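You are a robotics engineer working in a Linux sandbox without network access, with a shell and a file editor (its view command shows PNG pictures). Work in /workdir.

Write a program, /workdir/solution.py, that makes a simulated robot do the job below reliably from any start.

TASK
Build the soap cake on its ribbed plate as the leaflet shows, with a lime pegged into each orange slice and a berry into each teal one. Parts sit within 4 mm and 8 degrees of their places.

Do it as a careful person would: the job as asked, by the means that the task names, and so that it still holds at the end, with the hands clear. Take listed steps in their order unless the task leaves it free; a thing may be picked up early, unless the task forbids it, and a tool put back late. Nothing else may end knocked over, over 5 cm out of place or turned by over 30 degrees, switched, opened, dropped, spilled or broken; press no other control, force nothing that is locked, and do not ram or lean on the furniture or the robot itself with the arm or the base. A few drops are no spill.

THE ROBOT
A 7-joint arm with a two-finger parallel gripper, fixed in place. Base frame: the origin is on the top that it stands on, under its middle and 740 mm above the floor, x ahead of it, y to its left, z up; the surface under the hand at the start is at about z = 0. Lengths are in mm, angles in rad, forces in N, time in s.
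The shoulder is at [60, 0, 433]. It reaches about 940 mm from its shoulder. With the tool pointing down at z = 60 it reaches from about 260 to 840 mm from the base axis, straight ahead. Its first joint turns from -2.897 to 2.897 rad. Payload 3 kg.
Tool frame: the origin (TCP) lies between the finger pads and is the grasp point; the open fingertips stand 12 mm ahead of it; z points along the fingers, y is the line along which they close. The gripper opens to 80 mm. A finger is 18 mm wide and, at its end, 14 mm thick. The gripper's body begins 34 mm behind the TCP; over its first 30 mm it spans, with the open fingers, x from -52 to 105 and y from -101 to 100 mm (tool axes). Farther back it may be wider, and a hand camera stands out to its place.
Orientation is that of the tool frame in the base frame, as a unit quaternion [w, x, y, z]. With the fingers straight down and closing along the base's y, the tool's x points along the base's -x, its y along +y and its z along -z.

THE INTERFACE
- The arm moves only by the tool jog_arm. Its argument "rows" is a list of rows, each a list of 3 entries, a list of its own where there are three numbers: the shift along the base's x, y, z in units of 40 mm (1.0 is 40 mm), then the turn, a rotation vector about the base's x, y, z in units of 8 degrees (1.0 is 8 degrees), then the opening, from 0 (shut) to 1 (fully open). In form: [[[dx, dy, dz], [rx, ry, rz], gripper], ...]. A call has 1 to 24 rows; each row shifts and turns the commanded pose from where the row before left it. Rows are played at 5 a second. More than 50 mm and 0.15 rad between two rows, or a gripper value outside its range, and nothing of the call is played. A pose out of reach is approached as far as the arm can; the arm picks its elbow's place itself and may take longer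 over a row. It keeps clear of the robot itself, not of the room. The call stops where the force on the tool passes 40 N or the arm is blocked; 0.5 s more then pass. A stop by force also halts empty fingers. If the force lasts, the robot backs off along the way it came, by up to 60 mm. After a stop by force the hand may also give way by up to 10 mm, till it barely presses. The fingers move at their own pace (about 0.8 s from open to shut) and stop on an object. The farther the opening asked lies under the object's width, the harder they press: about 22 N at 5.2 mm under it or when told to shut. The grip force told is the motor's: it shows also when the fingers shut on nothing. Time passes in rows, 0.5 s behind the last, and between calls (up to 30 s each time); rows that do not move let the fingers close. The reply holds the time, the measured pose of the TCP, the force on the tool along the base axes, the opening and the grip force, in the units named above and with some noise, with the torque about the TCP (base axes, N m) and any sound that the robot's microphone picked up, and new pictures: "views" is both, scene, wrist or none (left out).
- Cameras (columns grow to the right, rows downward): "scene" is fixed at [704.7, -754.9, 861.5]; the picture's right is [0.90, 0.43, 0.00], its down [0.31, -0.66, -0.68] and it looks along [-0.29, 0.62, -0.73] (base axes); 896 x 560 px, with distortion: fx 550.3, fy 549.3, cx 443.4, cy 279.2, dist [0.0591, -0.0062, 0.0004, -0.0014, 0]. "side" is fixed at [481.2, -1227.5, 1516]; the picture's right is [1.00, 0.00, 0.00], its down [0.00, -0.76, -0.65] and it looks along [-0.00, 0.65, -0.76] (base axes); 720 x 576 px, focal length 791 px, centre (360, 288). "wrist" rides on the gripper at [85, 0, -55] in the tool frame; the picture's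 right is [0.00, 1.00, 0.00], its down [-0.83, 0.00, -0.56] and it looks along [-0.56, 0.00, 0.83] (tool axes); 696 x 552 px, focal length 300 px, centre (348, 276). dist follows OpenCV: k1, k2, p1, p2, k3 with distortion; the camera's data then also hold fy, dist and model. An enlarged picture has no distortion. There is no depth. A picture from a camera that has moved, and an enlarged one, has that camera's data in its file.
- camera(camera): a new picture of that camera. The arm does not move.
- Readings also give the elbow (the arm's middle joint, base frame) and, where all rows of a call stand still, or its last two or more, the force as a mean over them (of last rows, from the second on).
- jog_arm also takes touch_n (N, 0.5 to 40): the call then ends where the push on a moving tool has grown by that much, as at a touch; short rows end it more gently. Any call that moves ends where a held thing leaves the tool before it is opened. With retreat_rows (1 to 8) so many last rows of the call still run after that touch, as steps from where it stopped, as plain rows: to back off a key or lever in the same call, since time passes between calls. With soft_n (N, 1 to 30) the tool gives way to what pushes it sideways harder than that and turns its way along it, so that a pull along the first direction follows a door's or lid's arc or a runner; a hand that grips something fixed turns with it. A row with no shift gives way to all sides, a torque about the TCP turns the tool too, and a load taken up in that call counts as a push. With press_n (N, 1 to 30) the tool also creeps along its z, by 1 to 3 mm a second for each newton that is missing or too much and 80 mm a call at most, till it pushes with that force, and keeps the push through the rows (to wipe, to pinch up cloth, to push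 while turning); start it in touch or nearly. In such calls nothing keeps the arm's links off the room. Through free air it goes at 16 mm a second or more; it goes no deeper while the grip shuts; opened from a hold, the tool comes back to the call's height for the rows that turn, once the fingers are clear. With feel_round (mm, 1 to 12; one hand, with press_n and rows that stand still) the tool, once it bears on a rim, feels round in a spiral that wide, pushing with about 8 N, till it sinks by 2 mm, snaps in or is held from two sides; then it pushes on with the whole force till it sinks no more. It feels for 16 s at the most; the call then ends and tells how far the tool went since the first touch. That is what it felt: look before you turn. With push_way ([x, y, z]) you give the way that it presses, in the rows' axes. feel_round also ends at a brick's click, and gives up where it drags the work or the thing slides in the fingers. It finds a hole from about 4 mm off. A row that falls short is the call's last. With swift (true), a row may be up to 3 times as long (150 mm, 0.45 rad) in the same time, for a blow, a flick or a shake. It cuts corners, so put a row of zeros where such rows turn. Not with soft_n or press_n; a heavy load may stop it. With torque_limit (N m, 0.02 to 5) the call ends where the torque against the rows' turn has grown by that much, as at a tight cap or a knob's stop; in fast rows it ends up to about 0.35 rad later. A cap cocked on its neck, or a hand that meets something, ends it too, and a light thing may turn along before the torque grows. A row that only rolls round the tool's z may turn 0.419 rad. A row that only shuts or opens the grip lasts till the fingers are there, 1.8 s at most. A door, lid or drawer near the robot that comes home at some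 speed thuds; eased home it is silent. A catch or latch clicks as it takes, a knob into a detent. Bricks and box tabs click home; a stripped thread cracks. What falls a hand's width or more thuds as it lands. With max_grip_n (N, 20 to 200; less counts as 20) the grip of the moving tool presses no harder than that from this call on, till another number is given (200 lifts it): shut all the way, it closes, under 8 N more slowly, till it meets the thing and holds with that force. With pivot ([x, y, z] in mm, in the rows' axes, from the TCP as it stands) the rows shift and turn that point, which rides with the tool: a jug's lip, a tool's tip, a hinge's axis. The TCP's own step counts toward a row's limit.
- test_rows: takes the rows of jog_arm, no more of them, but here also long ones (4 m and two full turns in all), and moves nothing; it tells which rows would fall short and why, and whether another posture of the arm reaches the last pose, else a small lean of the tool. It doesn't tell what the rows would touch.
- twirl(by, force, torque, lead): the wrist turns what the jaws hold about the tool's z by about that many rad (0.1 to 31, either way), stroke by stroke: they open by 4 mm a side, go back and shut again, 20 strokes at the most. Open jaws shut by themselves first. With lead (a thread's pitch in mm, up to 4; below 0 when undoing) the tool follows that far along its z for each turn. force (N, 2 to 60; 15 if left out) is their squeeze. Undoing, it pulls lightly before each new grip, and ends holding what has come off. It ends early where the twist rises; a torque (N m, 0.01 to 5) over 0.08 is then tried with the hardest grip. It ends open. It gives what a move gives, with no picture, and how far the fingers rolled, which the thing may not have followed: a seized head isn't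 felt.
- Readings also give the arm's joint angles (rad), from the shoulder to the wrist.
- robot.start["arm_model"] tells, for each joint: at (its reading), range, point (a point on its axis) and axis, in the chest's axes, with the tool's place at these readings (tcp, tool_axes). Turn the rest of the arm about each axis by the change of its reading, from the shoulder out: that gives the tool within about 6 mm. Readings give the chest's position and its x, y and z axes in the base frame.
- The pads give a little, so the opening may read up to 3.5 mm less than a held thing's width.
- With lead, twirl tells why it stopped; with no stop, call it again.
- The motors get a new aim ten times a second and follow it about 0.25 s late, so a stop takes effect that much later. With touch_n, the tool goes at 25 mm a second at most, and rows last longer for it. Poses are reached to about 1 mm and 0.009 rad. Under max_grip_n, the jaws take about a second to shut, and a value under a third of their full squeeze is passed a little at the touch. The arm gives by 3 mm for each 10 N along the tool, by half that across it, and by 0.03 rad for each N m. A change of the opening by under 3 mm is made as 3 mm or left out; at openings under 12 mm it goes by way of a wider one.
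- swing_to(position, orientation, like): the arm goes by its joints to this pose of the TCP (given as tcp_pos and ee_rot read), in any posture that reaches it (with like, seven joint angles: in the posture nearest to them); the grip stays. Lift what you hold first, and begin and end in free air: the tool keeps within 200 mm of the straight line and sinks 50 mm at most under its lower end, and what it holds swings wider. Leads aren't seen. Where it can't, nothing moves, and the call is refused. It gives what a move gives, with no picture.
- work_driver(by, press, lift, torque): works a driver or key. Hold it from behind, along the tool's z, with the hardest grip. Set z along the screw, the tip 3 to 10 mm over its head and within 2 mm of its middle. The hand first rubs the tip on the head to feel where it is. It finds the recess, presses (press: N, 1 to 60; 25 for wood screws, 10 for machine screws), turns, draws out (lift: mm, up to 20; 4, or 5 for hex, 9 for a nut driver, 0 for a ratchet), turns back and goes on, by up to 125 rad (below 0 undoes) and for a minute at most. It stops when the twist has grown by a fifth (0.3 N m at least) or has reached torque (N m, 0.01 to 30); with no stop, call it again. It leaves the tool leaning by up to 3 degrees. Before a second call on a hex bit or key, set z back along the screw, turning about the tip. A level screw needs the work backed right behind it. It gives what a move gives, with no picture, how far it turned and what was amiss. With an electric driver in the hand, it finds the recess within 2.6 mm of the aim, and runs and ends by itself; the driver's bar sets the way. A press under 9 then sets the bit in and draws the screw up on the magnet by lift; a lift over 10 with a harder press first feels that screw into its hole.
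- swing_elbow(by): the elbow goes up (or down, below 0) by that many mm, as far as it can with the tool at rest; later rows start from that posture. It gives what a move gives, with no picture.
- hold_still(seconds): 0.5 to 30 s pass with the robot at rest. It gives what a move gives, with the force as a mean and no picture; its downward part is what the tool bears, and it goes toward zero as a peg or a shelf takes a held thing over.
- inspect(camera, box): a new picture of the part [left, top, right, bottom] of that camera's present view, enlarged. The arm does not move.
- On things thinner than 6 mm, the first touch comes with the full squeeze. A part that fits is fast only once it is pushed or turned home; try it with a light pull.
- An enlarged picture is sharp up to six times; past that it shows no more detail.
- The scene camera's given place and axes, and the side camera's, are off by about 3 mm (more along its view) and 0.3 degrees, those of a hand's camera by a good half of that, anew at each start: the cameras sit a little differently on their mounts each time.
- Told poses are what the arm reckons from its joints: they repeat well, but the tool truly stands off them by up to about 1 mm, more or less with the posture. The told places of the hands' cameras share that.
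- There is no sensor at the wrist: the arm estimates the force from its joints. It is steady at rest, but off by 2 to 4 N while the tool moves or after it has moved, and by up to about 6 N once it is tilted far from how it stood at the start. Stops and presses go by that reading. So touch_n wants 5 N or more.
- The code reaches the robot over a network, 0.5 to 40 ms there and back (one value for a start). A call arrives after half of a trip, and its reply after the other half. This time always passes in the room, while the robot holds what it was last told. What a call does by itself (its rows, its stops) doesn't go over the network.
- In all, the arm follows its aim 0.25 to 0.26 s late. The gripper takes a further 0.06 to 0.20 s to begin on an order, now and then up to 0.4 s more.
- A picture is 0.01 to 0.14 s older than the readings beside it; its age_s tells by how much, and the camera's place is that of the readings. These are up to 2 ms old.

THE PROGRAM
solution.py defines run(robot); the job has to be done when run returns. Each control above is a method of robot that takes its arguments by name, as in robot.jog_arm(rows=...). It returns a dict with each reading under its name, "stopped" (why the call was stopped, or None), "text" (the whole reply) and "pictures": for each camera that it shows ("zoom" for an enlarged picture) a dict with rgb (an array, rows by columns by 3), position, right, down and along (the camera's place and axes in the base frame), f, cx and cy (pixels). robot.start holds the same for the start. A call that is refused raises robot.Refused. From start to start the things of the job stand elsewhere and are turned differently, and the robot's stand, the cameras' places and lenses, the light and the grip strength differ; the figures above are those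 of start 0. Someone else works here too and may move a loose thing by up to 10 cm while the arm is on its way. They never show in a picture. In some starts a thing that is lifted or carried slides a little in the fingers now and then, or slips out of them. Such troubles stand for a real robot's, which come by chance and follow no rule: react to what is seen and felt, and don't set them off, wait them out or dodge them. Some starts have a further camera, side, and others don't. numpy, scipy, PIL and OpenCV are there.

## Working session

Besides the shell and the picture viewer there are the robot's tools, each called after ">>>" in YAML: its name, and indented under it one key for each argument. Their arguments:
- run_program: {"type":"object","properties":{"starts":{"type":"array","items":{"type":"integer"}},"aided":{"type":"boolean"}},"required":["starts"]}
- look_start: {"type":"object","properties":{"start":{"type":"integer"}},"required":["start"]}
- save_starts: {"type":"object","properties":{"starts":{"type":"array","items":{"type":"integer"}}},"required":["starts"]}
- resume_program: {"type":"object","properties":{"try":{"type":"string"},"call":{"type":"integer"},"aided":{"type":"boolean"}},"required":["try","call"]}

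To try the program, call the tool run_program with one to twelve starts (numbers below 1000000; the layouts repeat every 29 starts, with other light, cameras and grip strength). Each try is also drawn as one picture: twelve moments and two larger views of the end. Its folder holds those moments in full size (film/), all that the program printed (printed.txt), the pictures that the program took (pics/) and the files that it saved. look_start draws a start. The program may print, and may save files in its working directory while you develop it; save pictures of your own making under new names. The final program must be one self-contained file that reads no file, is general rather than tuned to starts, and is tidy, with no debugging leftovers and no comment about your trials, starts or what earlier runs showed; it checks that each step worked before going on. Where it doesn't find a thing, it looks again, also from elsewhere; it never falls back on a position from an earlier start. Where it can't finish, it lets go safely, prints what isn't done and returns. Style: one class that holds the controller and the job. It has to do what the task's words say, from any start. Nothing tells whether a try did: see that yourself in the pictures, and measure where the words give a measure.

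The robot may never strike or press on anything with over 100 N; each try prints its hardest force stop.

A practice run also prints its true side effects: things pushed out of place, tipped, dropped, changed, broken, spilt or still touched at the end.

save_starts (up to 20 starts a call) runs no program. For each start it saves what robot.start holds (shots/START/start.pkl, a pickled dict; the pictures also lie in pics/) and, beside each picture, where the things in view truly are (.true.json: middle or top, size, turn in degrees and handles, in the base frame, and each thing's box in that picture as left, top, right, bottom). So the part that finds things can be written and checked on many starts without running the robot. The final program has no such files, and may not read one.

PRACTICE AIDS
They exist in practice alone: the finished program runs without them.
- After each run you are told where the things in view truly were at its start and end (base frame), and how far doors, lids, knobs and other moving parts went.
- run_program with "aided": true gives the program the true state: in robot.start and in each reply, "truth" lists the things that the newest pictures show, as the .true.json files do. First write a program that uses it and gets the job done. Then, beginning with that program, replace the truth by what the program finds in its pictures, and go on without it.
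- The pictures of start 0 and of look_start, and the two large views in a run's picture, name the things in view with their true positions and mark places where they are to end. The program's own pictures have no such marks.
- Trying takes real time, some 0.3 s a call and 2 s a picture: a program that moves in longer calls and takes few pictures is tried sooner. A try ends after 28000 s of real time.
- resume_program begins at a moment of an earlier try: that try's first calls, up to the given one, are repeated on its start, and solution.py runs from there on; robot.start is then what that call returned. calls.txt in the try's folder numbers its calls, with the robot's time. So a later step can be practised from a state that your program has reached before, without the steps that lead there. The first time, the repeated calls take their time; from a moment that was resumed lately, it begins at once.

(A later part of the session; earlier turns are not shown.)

View /workdir/tmp/m0.png

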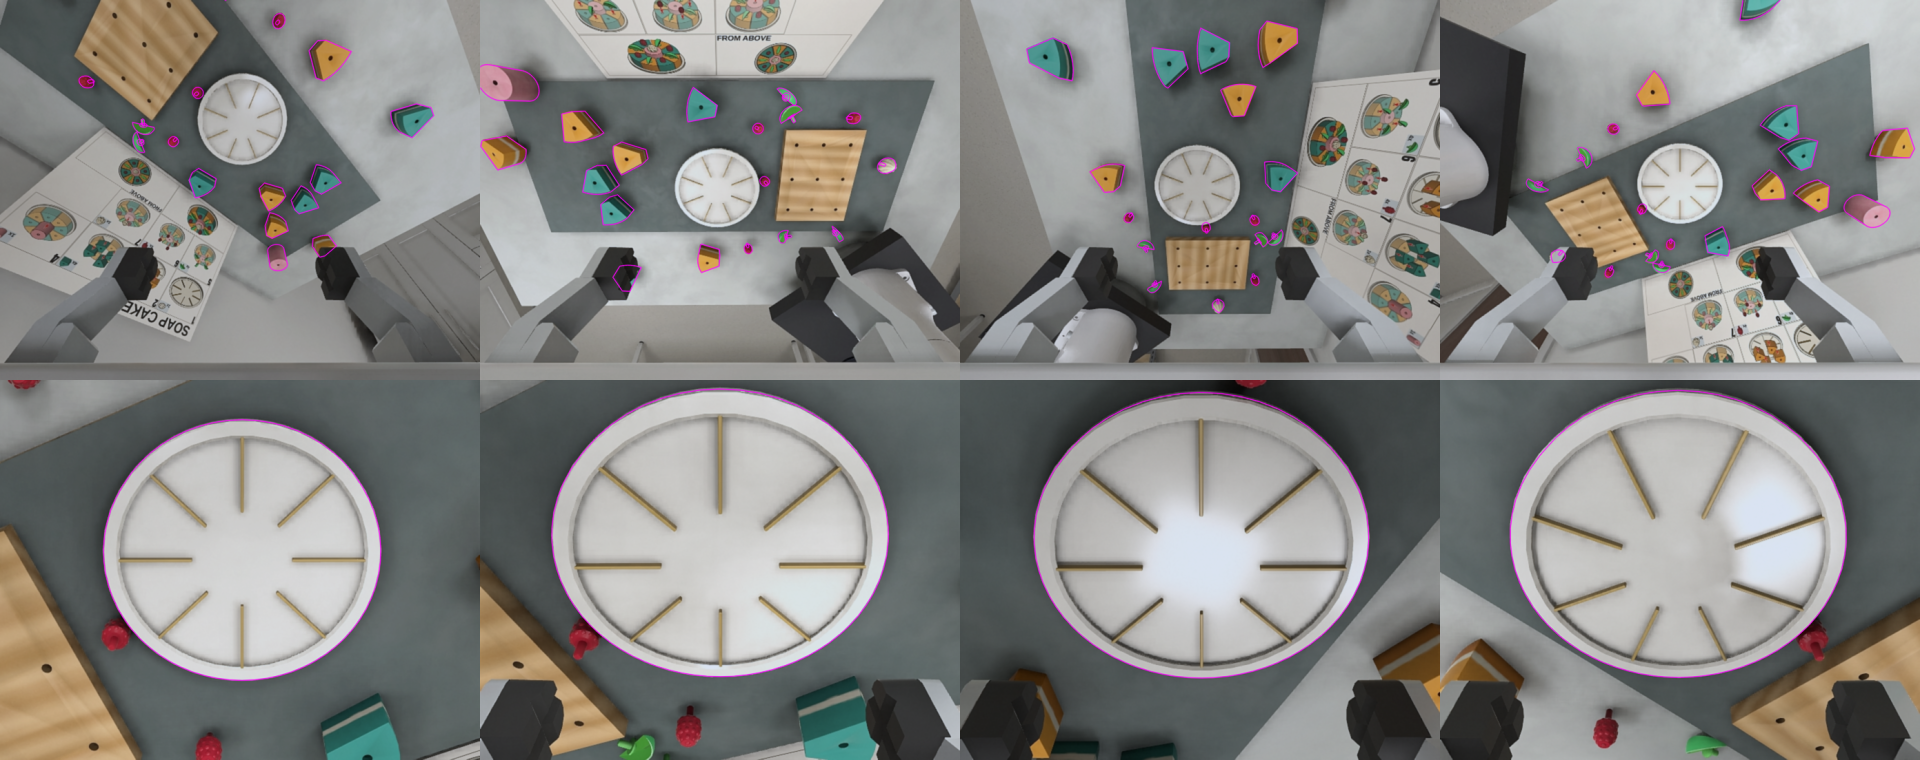

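>>> run_program:
  starts: [0,1,2,6,7,12,17,22,24,25,27,28]

```text
start 0: the program ran to its end; ended at 172 s after 177 calls; force stops 0; side effects: none; picture: runs/012_start0/film.png
truly, at the start (base frame, mm): lemongrass soap slice middle [356.0, -244.0, 20.0], turned -48.0 degrees; pegged soap lime middle [662.0, -393.0, 25.0], turned 97.0 degrees; mint soap slice middle [255.0, 36.0, 29.0], turned -135.0 degrees; soap berry middle [486.0, -264.0, 26.0], turned -119.0 degrees; lemongrass soap slice middle [276.0, 327.0, 20.0], turned -155.0 degrees; pegged soap lime middle [540.0, -380.0, 16.0], turned 126.0 degrees; mint soap slice middle [226.0, -166.0, 20.0], turned -84.0 degrees; soap berry middle [650.0, -9.0, 26.0], turned 175.0 degrees; lemongrass soap slice middle [277.0, 140.0, 29.0], turned -67.0 degrees; pegged soap lime middle [639.0, -115.0, 25.0], turned -31.0 degrees; mint soap slice middle [453.0, 144.0, 29.0], turned 12.0 degrees; soap berry middle [827.0, -177.0, 26.0], turned 0.0 degrees; lemongrass soap slice middle [402.0, 43.0, 29.0], turned -155.0 degrees; pegged soap lime middle [700.0, -83.0, 25.0], turned 70.0 degrees; mint soap slice middle [194.0, 230.0, 26.0], turned 152.0 degrees; soap berry middle [529.0, 38.0, 26.0], turned 38.0 degrees
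truly, at the end (base frame, mm): lemongrass soap slice middle [356.0, -244.0, 20.0], turned -48.0 degrees; pegged soap lime middle [662.0, -393.0, 25.0], turned 97.0 degrees; mint soap slice middle [255.0, 36.0, 29.0], turned -135.0 degrees; soap berry middle [486.0, -264.0, 26.0], turned -119.0 degrees; lemongrass soap slice middle [276.0, 327.0, 20.0], turned -155.0 degrees; pegged soap lime middle [540.0, -380.0, 16.0], turned 126.0 degrees; mint soap slice middle [226.0, -166.0, 20.0], turned -84.0 degrees; soap berry middle [650.0, -9.0, 26.0], turned 175.0 degrees; lemongrass soap slice middle [277.0, 140.0, 29.0], turned -67.0 degrees; pegged soap lime middle [639.0, -115.0, 25.0], turned -31.0 degrees; mint soap slice middle [453.0, 144.0, 29.0], turned 12.0 degrees; soap berry middle [827.0, -177.0, 26.0], turned 0.0 degrees; lemongrass soap slice middle [402.0, 43.0, 29.0], turned -155.0 degrees; pegged soap lime middle [700.0, -83.0, 25.0], turned 70.0 degrees; mint soap slice middle [194.0, 230.0, 26.0], turned 152.0 degrees; soap berry middle [529.0, 38.0, 26.0], turned 38.0 degrees
18 parts 272 s [('cal', 1.0), ('map', 2.0, 23.4), ('cal', 1.6), ('map', 1.4, 40.4), ('study', 22, 77, 196.3, 152.4)]

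start 1: the program ran to its end; ended at 133 s after 145 calls; force stops 0; side effects: none; picture: runs/012_start1/film.png
truly, at the start (base frame, mm): lemongrass soap slice middle [553.0, 213.0, 29.0], turned -68.0 degrees; pegged soap lime middle [175.0, 11.0, 16.0], turned -42.0 degrees; mint soap slice middle [444.0, 281.0, 23.0], turned -107.0 degrees; soap berry middle [201.0, 78.0, 9.0], turned -30.0 degrees; lemongrass soap slice middle [865.0, 212.0, 29.0], turned 43.0 degrees; pegged soap lime middle [173.0, -67.0, 25.0], turned -178.0 degrees; mint soap slice middle [577.0, 405.0, 24.0], turned -98.0 degrees; soap berry middle [409.0, -30.0, 26.0], turned -124.0 degrees; lemongrass soap slice middle [838.0, 332.0, 25.0], turned 155.0 degrees; pegged soap lime middle [483.0, -93.0, 25.0], turned -171.0 degrees; mint soap slice middle [664.0, 134.0, 29.0], turned -123.0 degrees; soap berry middle [368.0, -258.0, 26.0], turned -160.0 degrees; lemongrass soap slice middle [627.0, -15.0, 29.0], turned -45.0 degrees; pegged soap lime middle [533.0, -51.0, 25.0], turned -126.0 degrees; mint soap slice middle [738.0, 176.0, 29.0], turned -128.0 degrees; soap berry middle [496.0, -145.0, 26.0], turned 52.0 degrees
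truly, at the end (base frame, mm): lemongrass soap slice middle [553.0, 213.0, 29.0], turned -68.0 degrees; pegged soap lime middle [175.0, 11.0, 16.0], turned -42.0 degrees; mint soap slice middle [444.0, 281.0, 23.0], turned -107.0 degrees; soap berry middle [201.0, 78.0, 9.0], turned -30.0 degrees; lemongrass soap slice middle [865.0, 212.0, 29.0], turned 43.0 degrees; pegged soap lime middle [173.0, -67.0, 25.0], turned -178.0 degrees; mint soap slice middle [577.0, 405.0, 24.0], turned -98.0 degrees; soap berry middle [409.0, -30.0, 26.0], turned -124.0 degrees; lemongrass soap slice middle [838.0, 332.0, 25.0], turned 155.0 degrees; pegged soap lime middle [483.0, -93.0, 25.0], turned -171.0 degrees; mint soap slice middle [664.0, 134.0, 29.0], turned -123.0 degrees; soap berry middle [368.0, -258.0, 26.0], turned -160.0 degrees; lemongrass soap slice middle [627.0, -15.0, 29.0], turned -45.0 degrees; pegged soap lime middle [533.0, -51.0, 25.0], turned -126.0 degrees; mint soap slice middle [738.0, 176.0, 29.0], turned -128.0 degrees; soap berry middle [496.0, -145.0, 26.0], turned 52.0 degrees
18 parts 241 s [('cal', 0.5), ('map', 1.2, 19.1), ('cal', 2.2), ('map', 2.3, 38.5), ('study', 22, 70, 165.9, 114.6)]

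start 2: the program ran to its end; ended at 159 s after 176 calls; force stops 0; side effects: none; picture: runs/012_start2/film.png
truly, at the start (base frame, mm): lemongrass soap slice middle [356.0, 219.0, 20.0], turned 63.0 degrees; pegged soap lime middle [160.0, -79.0, 25.0], turned 150.0 degrees; mint soap slice middle [776.0, 401.0, 24.0], turned -76.0 degrees; soap berry middle [209.0, -104.0, 26.0], turned -165.0 degrees; lemongrass soap slice middle [801.0, 114.0, 29.0], turned -132.0 degrees; pegged soap lime middle [224.0, -189.0, 25.0], turned 26.0 degrees; mint soap slice middle [578.0, 402.0, 24.0], turned 36.0 degrees; soap berry middle [503.0, -60.0, 26.0], turned 41.0 degrees; lemongrass soap slice middle [884.0, 211.0, 29.0], turned 28.0 degrees; pegged soap lime middle [445.0, -151.0, 16.0], turned -52.0 degrees; mint soap slice middle [641.0, 114.0, 29.0], turned 57.0 degrees; soap berry middle [395.0, -223.0, 26.0], turned 14.0 degrees; lemongrass soap slice middle [603.0, 182.0, 29.0], turned 135.0 degrees; pegged soap lime middle [465.0, -133.0, 25.0], turned 35.0 degrees; mint soap slice middle [691.0, 212.0, 29.0], turned -80.0 degrees; soap berry middle [554.0, 1.0, 26.0], turned 103.0 degrees
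truly, at the end (base frame, mm): lemongrass soap slice middle [356.0, 219.0, 20.0], turned 63.0 degrees; pegged soap lime middle [160.0, -79.0, 25.0], turned 150.0 degrees; mint soap slice middle [776.0, 401.0, 24.0], turned -76.0 degrees; soap berry middle [209.0, -104.0, 26.0], turned -165.0 degrees; lemongrass soap slice middle [801.0, 114.0, 29.0], turned -132.0 degrees; pegged soap lime middle [224.0, -189.0, 25.0], turned 26.0 degrees; mint soap slice middle [578.0, 402.0, 24.0], turned 36.0 degrees; soap berry middle [503.0, -60.0, 26.0], turned 41.0 degrees; lemongrass soap slice middle [884.0, 211.0, 29.0], turned 28.0 degrees; pegged soap lime middle [445.0, -151.0, 16.0], turned -52.0 degrees; mint soap slice middle [641.0, 114.0, 29.0], turned 57.0 degrees; soap berry middle [395.0, -223.0, 26.0], turned 14.0 degrees; lemongrass soap slice middle [603.0, 182.0, 29.0], turned 135.0 degrees; pegged soap lime middle [465.0, -133.0, 25.0], turned 35.0 degrees; mint soap slice middle [691.0, 212.0, 29.0], turned -80.0 degrees; soap berry middle [554.0, 1.0, 26.0], turned 103.0 degrees
17 parts 264 s [('cal', 0.7), ('map', 2.3, 23.7), ('cal', 2.2), ('map', 1.3, 41.1), ('study', 22, 77, 187.9, 141.5)]

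start 6: the program ran to its end; ended at 123 s after 141 calls; force stops 0; side effects: none; picture: runs/012_start6/film.png
truly, at the start (base frame, mm): lemongrass soap slice middle [567.0, 413.0, 20.0], turned 52.0 degrees; pegged soap lime middle [207.0, -4.0, 13.0], turned 139.0 degrees; mint soap slice middle [546.0, 255.0, 29.0], turned 171.0 degrees; soap berry middle [221.0, -170.0, 26.0], turned 18.0 degrees; lemongrass soap slice middle [732.0, 181.0, 29.0], turned 135.0 degrees; pegged soap lime middle [222.0, 52.0, 16.0], turned 52.0 degrees; mint soap slice middle [665.0, 374.0, 29.0], turned 135.0 degrees; soap berry middle [431.0, -60.0, 26.0], turned -37.0 degrees; lemongrass soap slice middle [883.0, 216.0, 29.0], turned 79.0 degrees; pegged soap lime middle [496.0, -129.0, 25.0], turned 0.0 degrees; mint soap slice middle [558.0, -63.0, 29.0], turned 115.0 degrees; soap berry middle [380.0, -240.0, 26.0], turned -91.0 degrees; lemongrass soap slice middle [603.0, 182.0, 29.0], turned 135.0 degrees; pegged soap lime middle [419.0, -101.0, 29.0], turned -135.0 degrees; mint soap slice middle [817.0, 150.0, 29.0], turned 116.0 degrees; soap berry middle [445.0, -168.0, 26.0], turned 2.0 degrees
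truly, at the end (base frame, mm): lemongrass soap slice middle [567.0, 413.0, 20.0], turned 52.0 degrees; pegged soap lime middle [207.0, -4.0, 13.0], turned 139.0 degrees; mint soap slice middle [546.0, 255.0, 29.0], turned 171.0 degrees; soap berry middle [221.0, -170.0, 26.0], turned 18.0 degrees; lemongrass soap slice middle [732.0, 181.0, 29.0], turned 135.0 degrees; pegged soap lime middle [222.0, 52.0, 16.0], turned 52.0 degrees; mint soap slice middle [665.0, 374.0, 29.0], turned 135.0 degrees; soap berry middle [431.0, -60.0, 26.0], turned -37.0 degrees; lemongrass soap slice middle [883.0, 216.0, 29.0], turned 79.0 degrees; pegged soap lime middle [496.0, -129.0, 25.0], turned 0.0 degrees; mint soap slice middle [558.0, -63.0, 29.0], turned 115.0 degrees; soap berry middle [380.0, -240.0, 26.0], turned -91.0 degrees; lemongrass soap slice middle [603.0, 182.0, 29.0], turned 135.0 degrees; pegged soap lime middle [419.0, -101.0, 29.0], turned -135.0 degrees; mint soap slice middle [817.0, 150.0, 29.0], turned 116.0 degrees; soap berry middle [445.0, -168.0, 26.0], turned 2.0 degrees
18 parts 226 s [('cal', 0.4), ('map', 1.1, 19.8), ('cal', 1.3), ('map', 1.1, 39.0), ('study', 22, 72, 150.6, 104.2)]

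start 7: the program ran to its end; ended at 140 s after 149 calls; force stops 0; side effects: none; picture: runs/012_start7/film.png
truly, at the start (base frame, mm): lemongrass soap slice middle [81.0, -379.0, 20.0], turned -40.0 degrees; pegged soap lime middle [287.0, -658.0, 25.0], turned 59.0 degrees; mint soap slice middle [124.0, -184.0, 25.0], turned 179.0 degrees; soap berry middle [165.0, -535.0, 26.0], turned 105.0 degrees; lemongrass soap slice middle [318.0, 21.0, 29.0], turned 1.0 degrees; pegged soap lime middle [239.0, -616.0, 29.0], turned 177.0 degrees; mint soap slice middle [221.0, 85.0, 29.0], turned 154.0 degrees; soap berry middle [371.0, -371.0, 18.0], turned -179.0 degrees; lemongrass soap slice middle [384.0, 122.0, 27.0], turned 168.0 degrees; pegged soap lime middle [293.0, -531.0, 29.0], turned -90.0 degrees; mint soap slice middle [439.0, -346.0, 29.0], turned 34.0 degrees; soap berry middle [424.0, -632.0, 26.0], turned -52.0 degrees; lemongrass soap slice middle [352.0, -140.0, 29.0], turned -34.0 degrees; pegged soap lime middle [431.0, -495.0, 25.0], turned -131.0 degrees; mint soap slice middle [298.0, -55.0, 29.0], turned -180.0 degrees; soap berry middle [368.0, -531.0, 30.0], turned -90.0 degrees
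truly, at the end (base frame, mm): lemongrass soap slice middle [81.0, -379.0, 20.0], turned -40.0 degrees; pegged soap lime middle [287.0, -658.0, 25.0], turned 59.0 degrees; mint soap slice middle [124.0, -184.0, 25.0], turned 179.0 degrees; soap berry middle [165.0, -535.0, 26.0], turned 105.0 degrees; lemongrass soap slice middle [318.0, 21.0, 29.0], turned 1.0 degrees; pegged soap lime middle [239.0, -616.0, 29.0], turned 177.0 degrees; mint soap slice middle [221.0, 85.0, 29.0], turned 154.0 degrees; soap berry middle [371.0, -371.0, 18.0], turned -179.0 degrees; lemongrass soap slice middle [384.0, 122.0, 27.0], turned 168.0 degrees; pegged soap lime middle [293.0, -531.0, 29.0], turned -90.0 degrees; mint soap slice middle [439.0, -346.0, 29.0], turned 34.0 degrees; soap berry middle [424.0, -632.0, 26.0], turned -52.0 degrees; lemongrass soap slice middle [352.0, -140.0, 29.0], turned -34.0 degrees; pegged soap lime middle [431.0, -495.0, 25.0], turned -131.0 degrees; mint soap slice middle [298.0, -55.0, 29.0], turned -180.0 degrees; soap berry middle [368.0, -531.0, 30.0], turned -90.0 degrees
18 parts 252 s [('cal', 0.7), ('map', 2.1, 24.2), ('cal', 1.3), ('map', 1.0, 40.5), ('study', 22, 71, 176.3, 119.3)]

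start 12: the program ran to its end; ended at 135 s after 149 calls; force stops 0; side effects: none; picture: runs/012_start12/film.png
truly, at the start (base frame, mm): lemongrass soap slice middle [568.0, 190.0, 29.0], turned 117.0 degrees; pegged soap lime middle [179.0, -38.0, 25.0], turned 162.0 degrees; mint soap slice middle [347.0, 247.0, 20.0], turned 132.0 degrees; soap berry middle [174.0, -157.0, 18.0], turned -47.0 degrees; lemongrass soap slice middle [732.0, 181.0, 29.0], turned 135.0 degrees; pegged soap lime middle [224.0, 5.0, 25.0], turned 106.0 degrees; mint soap slice middle [426.0, 322.0, 20.0], turned -25.0 degrees; soap berry middle [403.0, -26.0, 26.0], turned 90.0 degrees; lemongrass soap slice middle [663.0, 225.0, 29.0], turned 35.0 degrees; pegged soap lime middle [379.0, -141.0, 29.0], turned 74.0 degrees; mint soap slice middle [662.0, 103.0, 29.0], turned 49.0 degrees; soap berry middle [250.0, -204.0, 26.0], turned -64.0 degrees; lemongrass soap slice middle [600.0, 2.0, 29.0], turned 70.0 degrees; pegged soap lime middle [438.0, -49.0, 16.0], turned -154.0 degrees; mint soap slice middle [805.0, 360.0, 26.0], turned 59.0 degrees; soap berry middle [507.0, -67.0, 26.0], turned -103.0 degrees
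truly, at the end (base frame, mm): lemongrass soap slice middle [568.0, 190.0, 29.0], turned 117.0 degrees; pegged soap lime middle [179.0, -38.0, 25.0], turned 162.0 degrees; mint soap slice middle [347.0, 247.0, 20.0], turned 132.0 degrees; soap berry middle [174.0, -157.0, 18.0], turned -47.0 degrees; lemongrass soap slice middle [732.0, 181.0, 29.0], turned 135.0 degrees; pegged soap lime middle [224.0, 5.0, 25.0], turned 106.0 degrees; mint soap slice middle [426.0, 322.0, 20.0], turned -25.0 degrees; soap berry middle [403.0, -26.0, 26.0], turned 90.0 degrees; lemongrass soap slice middle [663.0, 225.0, 29.0], turned 35.0 degrees; pegged soap lime middle [379.0, -141.0, 29.0], turned 74.0 degrees; mint soap slice middle [662.0, 103.0, 29.0], turned 49.0 degrees; soap berry middle [250.0, -204.0, 26.0], turned -64.0 degrees; lemongrass soap slice middle [600.0, 2.0, 29.0], turned 70.0 degrees; pegged soap lime middle [438.0, -49.0, 16.0], turned -154.0 degrees; mint soap slice middle [805.0, 360.0, 26.0], turned 59.0 degrees; soap berry middle [507.0, -67.0, 26.0], turned -103.0 degrees
18 parts 251 s [('cal', 0.7), ('map', 1.9, 24.0), ('cal', 2.0), ('map', 1.7, 38.8), ('study', 22, 71, 171.2, 116.0)]

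start 17: the program ran to its end; ended at 132 s after 149 calls; force stops 0; side effects: none; picture: runs/012_start17/film.png
truly, at the start (base frame, mm): lemongrass soap slice middle [168.0, 364.0, 29.0], turned 23.0 degrees; pegged soap lime middle [179.0, -117.0, 25.0], turned 37.0 degrees; mint soap slice middle [84.0, 537.0, 20.0], turned -138.0 degrees; soap berry middle [235.0, 64.0, 26.0], turned 116.0 degrees; lemongrass soap slice middle [389.0, 445.0, 29.0], turned -180.0 degrees; pegged soap lime middle [284.0, -149.0, 25.0], turned -83.0 degrees; mint soap slice middle [277.0, 563.0, 29.0], turned -126.0 degrees; soap berry middle [410.0, 284.0, 26.0], turned -85.0 degrees; lemongrass soap slice middle [488.0, 448.0, 29.0], turned -172.0 degrees; pegged soap lime middle [345.0, 77.0, 16.0], turned 1.0 degrees; mint soap slice middle [437.0, 361.0, 29.0], turned -150.0 degrees; soap berry middle [354.0, -162.0, 26.0], turned 89.0 degrees; lemongrass soap slice middle [297.0, 355.0, 29.0], turned -180.0 degrees; pegged soap lime middle [452.0, 112.0, 25.0], turned -99.0 degrees; mint soap slice middle [306.0, 462.0, 29.0], turned 140.0 degrees; soap berry middle [423.0, 204.0, 26.0], turned 119.0 degrees
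truly, at the end (base frame, mm): lemongrass soap slice middle [168.0, 364.0, 29.0], turned 23.0 degrees; pegged soap lime middle [179.0, -117.0, 25.0], turned 37.0 degrees; mint soap slice middle [84.0, 537.0, 20.0], turned -138.0 degrees; soap berry middle [235.0, 64.0, 26.0], turned 116.0 degrees; lemongrass soap slice middle [389.0, 445.0, 29.0], turned -180.0 degrees; pegged soap lime middle [284.0, -149.0, 25.0], turned -83.0 degrees; mint soap slice middle [277.0, 563.0, 29.0], turned -126.0 degrees; soap berry middle [410.0, 284.0, 26.0], turned -85.0 degrees; lemongrass soap slice middle [488.0, 448.0, 29.0], turned -172.0 degrees; pegged soap lime middle [345.0, 77.0, 16.0], turned 1.0 degrees; mint soap slice middle [437.0, 361.0, 29.0], turned -150.0 degrees; soap berry middle [354.0, -162.0, 26.0], turned 89.0 degrees; lemongrass soap slice middle [297.0, 355.0, 29.0], turned -180.0 degrees; pegged soap lime middle [452.0, 112.0, 25.0], turned -99.0 degrees; mint soap slice middle [306.0, 462.0, 29.0], turned 140.0 degrees; soap berry middle [423.0, 204.0, 26.0], turned 119.0 degrees
18 parts 251 s [('cal', 0.3), ('map', 1.1, 18.6), ('cal', 1.1), ('map', 1.1, 37.6), ('study', 22, 72, 177.5, 110.3)]

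start 22: the program ran to its end; ended at 143 s after 156 calls; force stops 0; side effects: none; picture: runs/012_start22/film.png
truly, at the start (base frame, mm): lemongrass soap slice middle [551.0, 233.0, 29.0], turned -42.0 degrees; pegged soap lime middle [356.0, 26.0, 16.0], turned -39.0 degrees; mint soap slice middle [732.0, 439.0, 25.0], turned -79.0 degrees; soap berry middle [199.0, -127.0, 26.0], turned 128.0 degrees; lemongrass soap slice middle [880.0, 240.0, 29.0], turned 152.0 degrees; pegged soap lime middle [214.0, 6.0, 14.0], turned -44.0 degrees; mint soap slice middle [605.0, 413.0, 27.0], turned -168.0 degrees; soap berry middle [486.0, -152.0, 26.0], turned 69.0 degrees; lemongrass soap slice middle [802.0, 154.0, 29.0], turned -44.0 degrees; pegged soap lime middle [327.0, -88.0, 29.0], turned -135.0 degrees; mint soap slice middle [697.0, 125.0, 29.0], turned 172.0 degrees; soap berry middle [378.0, -208.0, 26.0], turned -78.0 degrees; lemongrass soap slice middle [648.0, 219.0, 29.0], turned 49.0 degrees; pegged soap lime middle [430.0, -59.0, 25.0], turned 24.0 degrees; mint soap slice middle [718.0, 271.0, 29.0], turned 149.0 degrees; soap berry middle [505.0, -93.0, 26.0], turned -98.0 degrees
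truly, at the end (base frame, mm): lemongrass soap slice middle [551.0, 233.0, 29.0], turned -42.0 degrees; pegged soap lime middle [356.0, 26.0, 16.0], turned -39.0 degrees; mint soap slice middle [732.0, 439.0, 25.0], turned -79.0 degrees; soap berry middle [199.0, -127.0, 26.0], turned 128.0 degrees; lemongrass soap slice middle [880.0, 240.0, 29.0], turned 152.0 degrees; pegged soap lime middle [214.0, 6.0, 14.0], turned -44.0 degrees; mint soap slice middle [605.0, 413.0, 27.0], turned -168.0 degrees; soap berry middle [486.0, -152.0, 26.0], turned 69.0 degrees; lemongrass soap slice middle [802.0, 154.0, 29.0], turned -44.0 degrees; pegged soap lime middle [327.0, -88.0, 29.0], turned -135.0 degrees; mint soap slice middle [697.0, 125.0, 29.0], turned 172.0 degrees; soap berry middle [378.0, -208.0, 26.0], turned -78.0 degrees; lemongrass soap slice middle [648.0, 219.0, 29.0], turned 49.0 degrees; pegged soap lime middle [430.0, -59.0, 25.0], turned 24.0 degrees; mint soap slice middle [718.0, 271.0, 29.0], turned 149.0 degrees; soap berry middle [505.0, -93.0, 26.0], turned -98.0 degrees
18 parts 252 s [('cal', 0.4), ('map', 1.2, 19.9), ('cal', 1.7), ('map', 2.2, 39.7), ('study', 23, 75, 173.9, 120.8)]

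start 24: the program ran to its end; ended at 122 s after 144 calls; force stops 0; side effects: none; picture: runs/012_start24/film.png
truly, at the start (base frame, mm): lemongrass soap slice middle [205.0, 355.0, 29.0], turned 180.0 degrees; pegged soap lime middle [166.0, -6.0, 25.0], turned 15.0 degrees; mint soap slice middle [175.0, 437.0, 29.0], turned 2.0 degrees; soap berry middle [177.0, -97.0, 26.0], turned 36.0 degrees; lemongrass soap slice middle [468.0, 531.0, 29.0], turned 2.0 degrees; pegged soap lime middle [257.0, -144.0, 25.0], turned -158.0 degrees; mint soap slice middle [172.0, 592.0, 29.0], turned -35.0 degrees; soap berry middle [442.0, 287.0, 26.0], turned 174.0 degrees; lemongrass soap slice middle [312.0, 488.0, 29.0], turned -6.0 degrees; pegged soap lime middle [391.0, 65.0, 25.0], turned 73.0 degrees; mint soap slice middle [432.0, 402.0, 29.0], turned -72.0 degrees; soap berry middle [456.0, -46.0, 26.0], turned -88.0 degrees; lemongrass soap slice middle [285.0, 347.0, 29.0], turned 57.0 degrees; pegged soap lime middle [423.0, 222.0, 25.0], turned -179.0 degrees; mint soap slice middle [316.0, 631.0, 24.0], turned -7.0 degrees; soap berry middle [443.0, -2.0, 26.0], turned 151.0 degrees
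truly, at the end (base frame, mm): lemongrass soap slice middle [205.0, 355.0, 29.0], turned 180.0 degrees; pegged soap lime middle [166.0, -6.0, 25.0], turned 15.0 degrees; mint soap slice middle [175.0, 437.0, 29.0], turned 2.0 degrees; soap berry middle [177.0, -97.0, 26.0], turned 36.0 degrees; lemongrass soap slice middle [468.0, 531.0, 29.0], turned 2.0 degrees; pegged soap lime middle [257.0, -144.0, 25.0], turned -158.0 degrees; mint soap slice middle [172.0, 592.0, 29.0], turned -35.0 degrees; soap berry middle [442.0, 287.0, 26.0], turned 174.0 degrees; lemongrass soap slice middle [312.0, 488.0, 29.0], turned -6.0 degrees; pegged soap lime middle [391.0, 65.0, 25.0], turned 73.0 degrees; mint soap slice middle [432.0, 402.0, 29.0], turned -72.0 degrees; soap berry middle [456.0, -46.0, 26.0], turned -88.0 degrees; lemongrass soap slice middle [285.0, 347.0, 29.0], turned 57.0 degrees; pegged soap lime middle [423.0, 222.0, 25.0], turned -179.0 degrees; mint soap slice middle [316.0, 631.0, 24.0], turned -7.0 degrees; soap berry middle [443.0, -2.0, 26.0], turned 151.0 degrees
18 parts 218 s [('cal', 0.4), ('map', 1.3, 18.2), ('cal', 1.2), ('map', 1.3, 34.3), ('study', 22, 71, 148.0, 104.5)]

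start 25: the program ran to its end; ended at 144 s after 156 calls; force stops 0; side effects: none; picture: runs/012_start25/film.png
truly, at the start (base frame, mm): lemongrass soap slice middle [310.0, -485.0, 24.0], turned -42.0 degrees; pegged soap lime middle [-6.0, -187.0, 16.0], turned 150.0 degrees; mint soap slice middle [244.0, -644.0, 29.0], turned 57.0 degrees; soap berry middle [-42.0, -280.0, 26.0], turned -16.0 degrees; lemongrass soap slice middle [224.0, -815.0, 25.0], turned 138.0 degrees; pegged soap lime middle [93.0, -255.0, 16.0], turned 33.0 degrees; mint soap slice middle [447.0, -476.0, 20.0], turned -110.0 degrees; soap berry middle [-45.0, -587.0, 26.0], turned -8.0 degrees; lemongrass soap slice middle [100.0, -778.0, 29.0], turned 20.0 degrees; pegged soap lime middle [-125.0, -506.0, 25.0], turned -168.0 degrees; mint soap slice middle [47.0, -597.0, 29.0], turned 45.0 degrees; soap berry middle [-300.0, -188.0, 26.0], turned -104.0 degrees; lemongrass soap slice middle [111.0, -544.0, 29.0], turned -37.0 degrees; pegged soap lime middle [-247.0, -354.0, 25.0], turned -135.0 degrees; mint soap slice middle [175.0, -596.0, 29.0], turned 45.0 degrees; soap berry middle [-146.0, -382.0, 26.0], turned -10.0 degrees
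truly, at the end (base frame, mm): lemongrass soap slice middle [310.0, -485.0, 24.0], turned -42.0 degrees; pegged soap lime middle [-6.0, -187.0, 16.0], turned 150.0 degrees; mint soap slice middle [244.0, -644.0, 29.0], turned 57.0 degrees; soap berry middle [-42.0, -280.0, 26.0], turned -16.0 degrees; lemongrass soap slice middle [224.0, -815.0, 25.0], turned 138.0 degrees; pegged soap lime middle [93.0, -255.0, 16.0], turned 33.0 degrees; mint soap slice middle [447.0, -476.0, 20.0], turned -110.0 degrees; soap berry middle [-45.0, -587.0, 26.0], turned -8.0 degrees; lemongrass soap slice middle [100.0, -778.0, 29.0], turned 20.0 degrees; pegged soap lime middle [-125.0, -506.0, 25.0], turned -168.0 degrees; mint soap slice middle [47.0, -597.0, 29.0], turned 45.0 degrees; soap berry middle [-300.0, -188.0, 26.0], turned -104.0 degrees; lemongrass soap slice middle [111.0, -544.0, 29.0], turned -37.0 degrees; pegged soap lime middle [-247.0, -354.0, 25.0], turned -135.0 degrees; mint soap slice middle [175.0, -596.0, 29.0], turned 45.0 degrees; soap berry middle [-146.0, -382.0, 26.0], turned -10.0 degrees
18 parts 272 s [('cal', 0.5), ('map', 1.2, 21.2), ('cal', 1.5), ('map', 1.7, 40.9), ('study', 22, 72, 191.3, 120.3)]

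start 27: the program ran to its end; ended at 157 s after 173 calls; force stops 0; side effects: none; picture: runs/012_start27/film.png
truly, at the start (base frame, mm): lemongrass soap slice middle [491.0, 343.0, 20.0], turned 52.0 degrees; pegged soap lime middle [427.0, 213.0, 25.0], turned 135.0 degrees; mint soap slice middle [585.0, 286.0, 29.0], turned -42.0 degrees; soap berry middle [200.0, 45.0, 9.0], turned 50.0 degrees; lemongrass soap slice middle [826.0, 172.0, 29.0], turned -135.0 degrees; pegged soap lime middle [182.0, -29.0, 14.0], turned -43.0 degrees; mint soap slice middle [713.0, 414.0, 29.0], turned -136.0 degrees; soap berry middle [593.0, -62.0, 26.0], turned 80.0 degrees; lemongrass soap slice middle [693.0, 222.0, 29.0], turned -154.0 degrees; pegged soap lime middle [477.0, -138.0, 25.0], turned -53.0 degrees; mint soap slice middle [739.0, 109.0, 29.0], turned -143.0 degrees; soap berry middle [267.0, -177.0, 26.0], turned -46.0 degrees; lemongrass soap slice middle [603.0, 182.0, 29.0], turned 135.0 degrees; pegged soap lime middle [518.0, -68.0, 25.0], turned -157.0 degrees; mint soap slice middle [812.0, 349.0, 27.0], turned 70.0 degrees; soap berry middle [581.0, -19.0, 26.0], turned 29.0 degrees
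truly, at the end (base frame, mm): lemongrass soap slice middle [491.0, 343.0, 20.0], turned 52.0 degrees; pegged soap lime middle [427.0, 213.0, 25.0], turned 135.0 degrees; mint soap slice middle [585.0, 286.0, 29.0], turned -42.0 degrees; soap berry middle [200.0, 45.0, 9.0], turned 50.0 degrees; lemongrass soap slice middle [826.0, 172.0, 29.0], turned -135.0 degrees; pegged soap lime middle [182.0, -29.0, 14.0], turned -43.0 degrees; mint soap slice middle [713.0, 414.0, 29.0], turned -136.0 degrees; soap berry middle [593.0, -62.0, 26.0], turned 80.0 degrees; lemongrass soap slice middle [693.0, 222.0, 29.0], turned -154.0 degrees; pegged soap lime middle [477.0, -138.0, 25.0], turned -53.0 degrees; mint soap slice middle [739.0, 109.0, 29.0], turned -143.0 degrees; soap berry middle [267.0, -177.0, 26.0], turned -46.0 degrees; lemongrass soap slice middle [603.0, 182.0, 29.0], turned 135.0 degrees; pegged soap lime middle [518.0, -68.0, 25.0], turned -157.0 degrees; mint soap slice middle [812.0, 349.0, 27.0], turned 70.0 degrees; soap berry middle [581.0, -19.0, 26.0], turned 29.0 degrees
18 parts 285 s [('cal', 0.4), ('map', 1.3, 22.9), ('cal', 2.9), ('map', 1.0, 40.5), ('study', 22, 75, 211.0, 139.3)]

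start 28: the program ran to its end; ended at 175 s after 176 calls; force stops 0; side effects: none; picture: runs/012_start28/film.png
truly, at the start (base frame, mm): lemongrass soap slice middle [531.0, 378.0, 29.0], turned -175.0 degrees; pegged soap lime middle [195.0, 86.0, 16.0], turned 167.0 degrees; mint soap slice middle [614.0, 557.0, 20.0], turned -77.0 degrees; soap berry middle [274.0, 167.0, 17.0], turned 179.0 degrees; lemongrass soap slice middle [767.0, 287.0, 29.0], turned 135.0 degrees; pegged soap lime middle [221.0, -45.0, 25.0], turned 100.0 degrees; mint soap slice middle [644.0, 435.0, 29.0], turned 39.0 degrees; soap berry middle [507.0, 87.0, 18.0], turned -46.0 degrees; lemongrass soap slice middle [870.0, 257.0, 29.0], turned 124.0 degrees; pegged soap lime middle [542.0, -16.0, 25.0], turned -71.0 degrees; mint soap slice middle [600.0, 86.0, 29.0], turned -162.0 degrees; soap berry middle [379.0, -140.0, 26.0], turned 15.0 degrees; lemongrass soap slice middle [724.0, 194.0, 29.0], turned -61.0 degrees; pegged soap lime middle [509.0, -64.0, 25.0], turned -135.0 degrees; mint soap slice middle [702.0, 352.0, 29.0], turned 135.0 degrees; soap berry middle [415.0, -35.0, 30.0], turned -135.0 degrees
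truly, at the end (base frame, mm): lemongrass soap slice middle [531.0, 378.0, 29.0], turned -175.0 degrees; pegged soap lime middle [195.0, 86.0, 16.0], turned 167.0 degrees; mint soap slice middle [614.0, 557.0, 20.0], turned -77.0 degrees; soap berry middle [274.0, 167.0, 17.0], turned 179.0 degrees; lemongrass soap slice middle [767.0, 287.0, 29.0], turned 135.0 degrees; pegged soap lime middle [221.0, -45.0, 25.0], turned 100.0 degrees; mint soap slice middle [644.0, 435.0, 29.0], turned 39.0 degrees; soap berry middle [507.0, 87.0, 18.0], turned -46.0 degrees; lemongrass soap slice middle [870.0, 257.0, 29.0], turned 124.0 degrees; pegged soap lime middle [542.0, -16.0, 25.0], turned -71.0 degrees; mint soap slice middle [600.0, 86.0, 29.0], turned -162.0 degrees; soap berry middle [379.0, -140.0, 26.0], turned 15.0 degrees; lemongrass soap slice middle [724.0, 194.0, 29.0], turned -61.0 degrees; pegged soap lime middle [509.0, -64.0, 25.0], turned -135.0 degrees; mint soap slice middle [702.0, 352.0, 29.0], turned 135.0 degrees; soap berry middle [415.0, -35.0, 30.0], turned -135.0 degrees
18 parts 291 s [('cal', 0.4), ('map', 1.0, 22.7), ('cal', 3.0), ('map', 1.8, 40.2), ('study', 22, 80, 217.7, 155.0)]
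```

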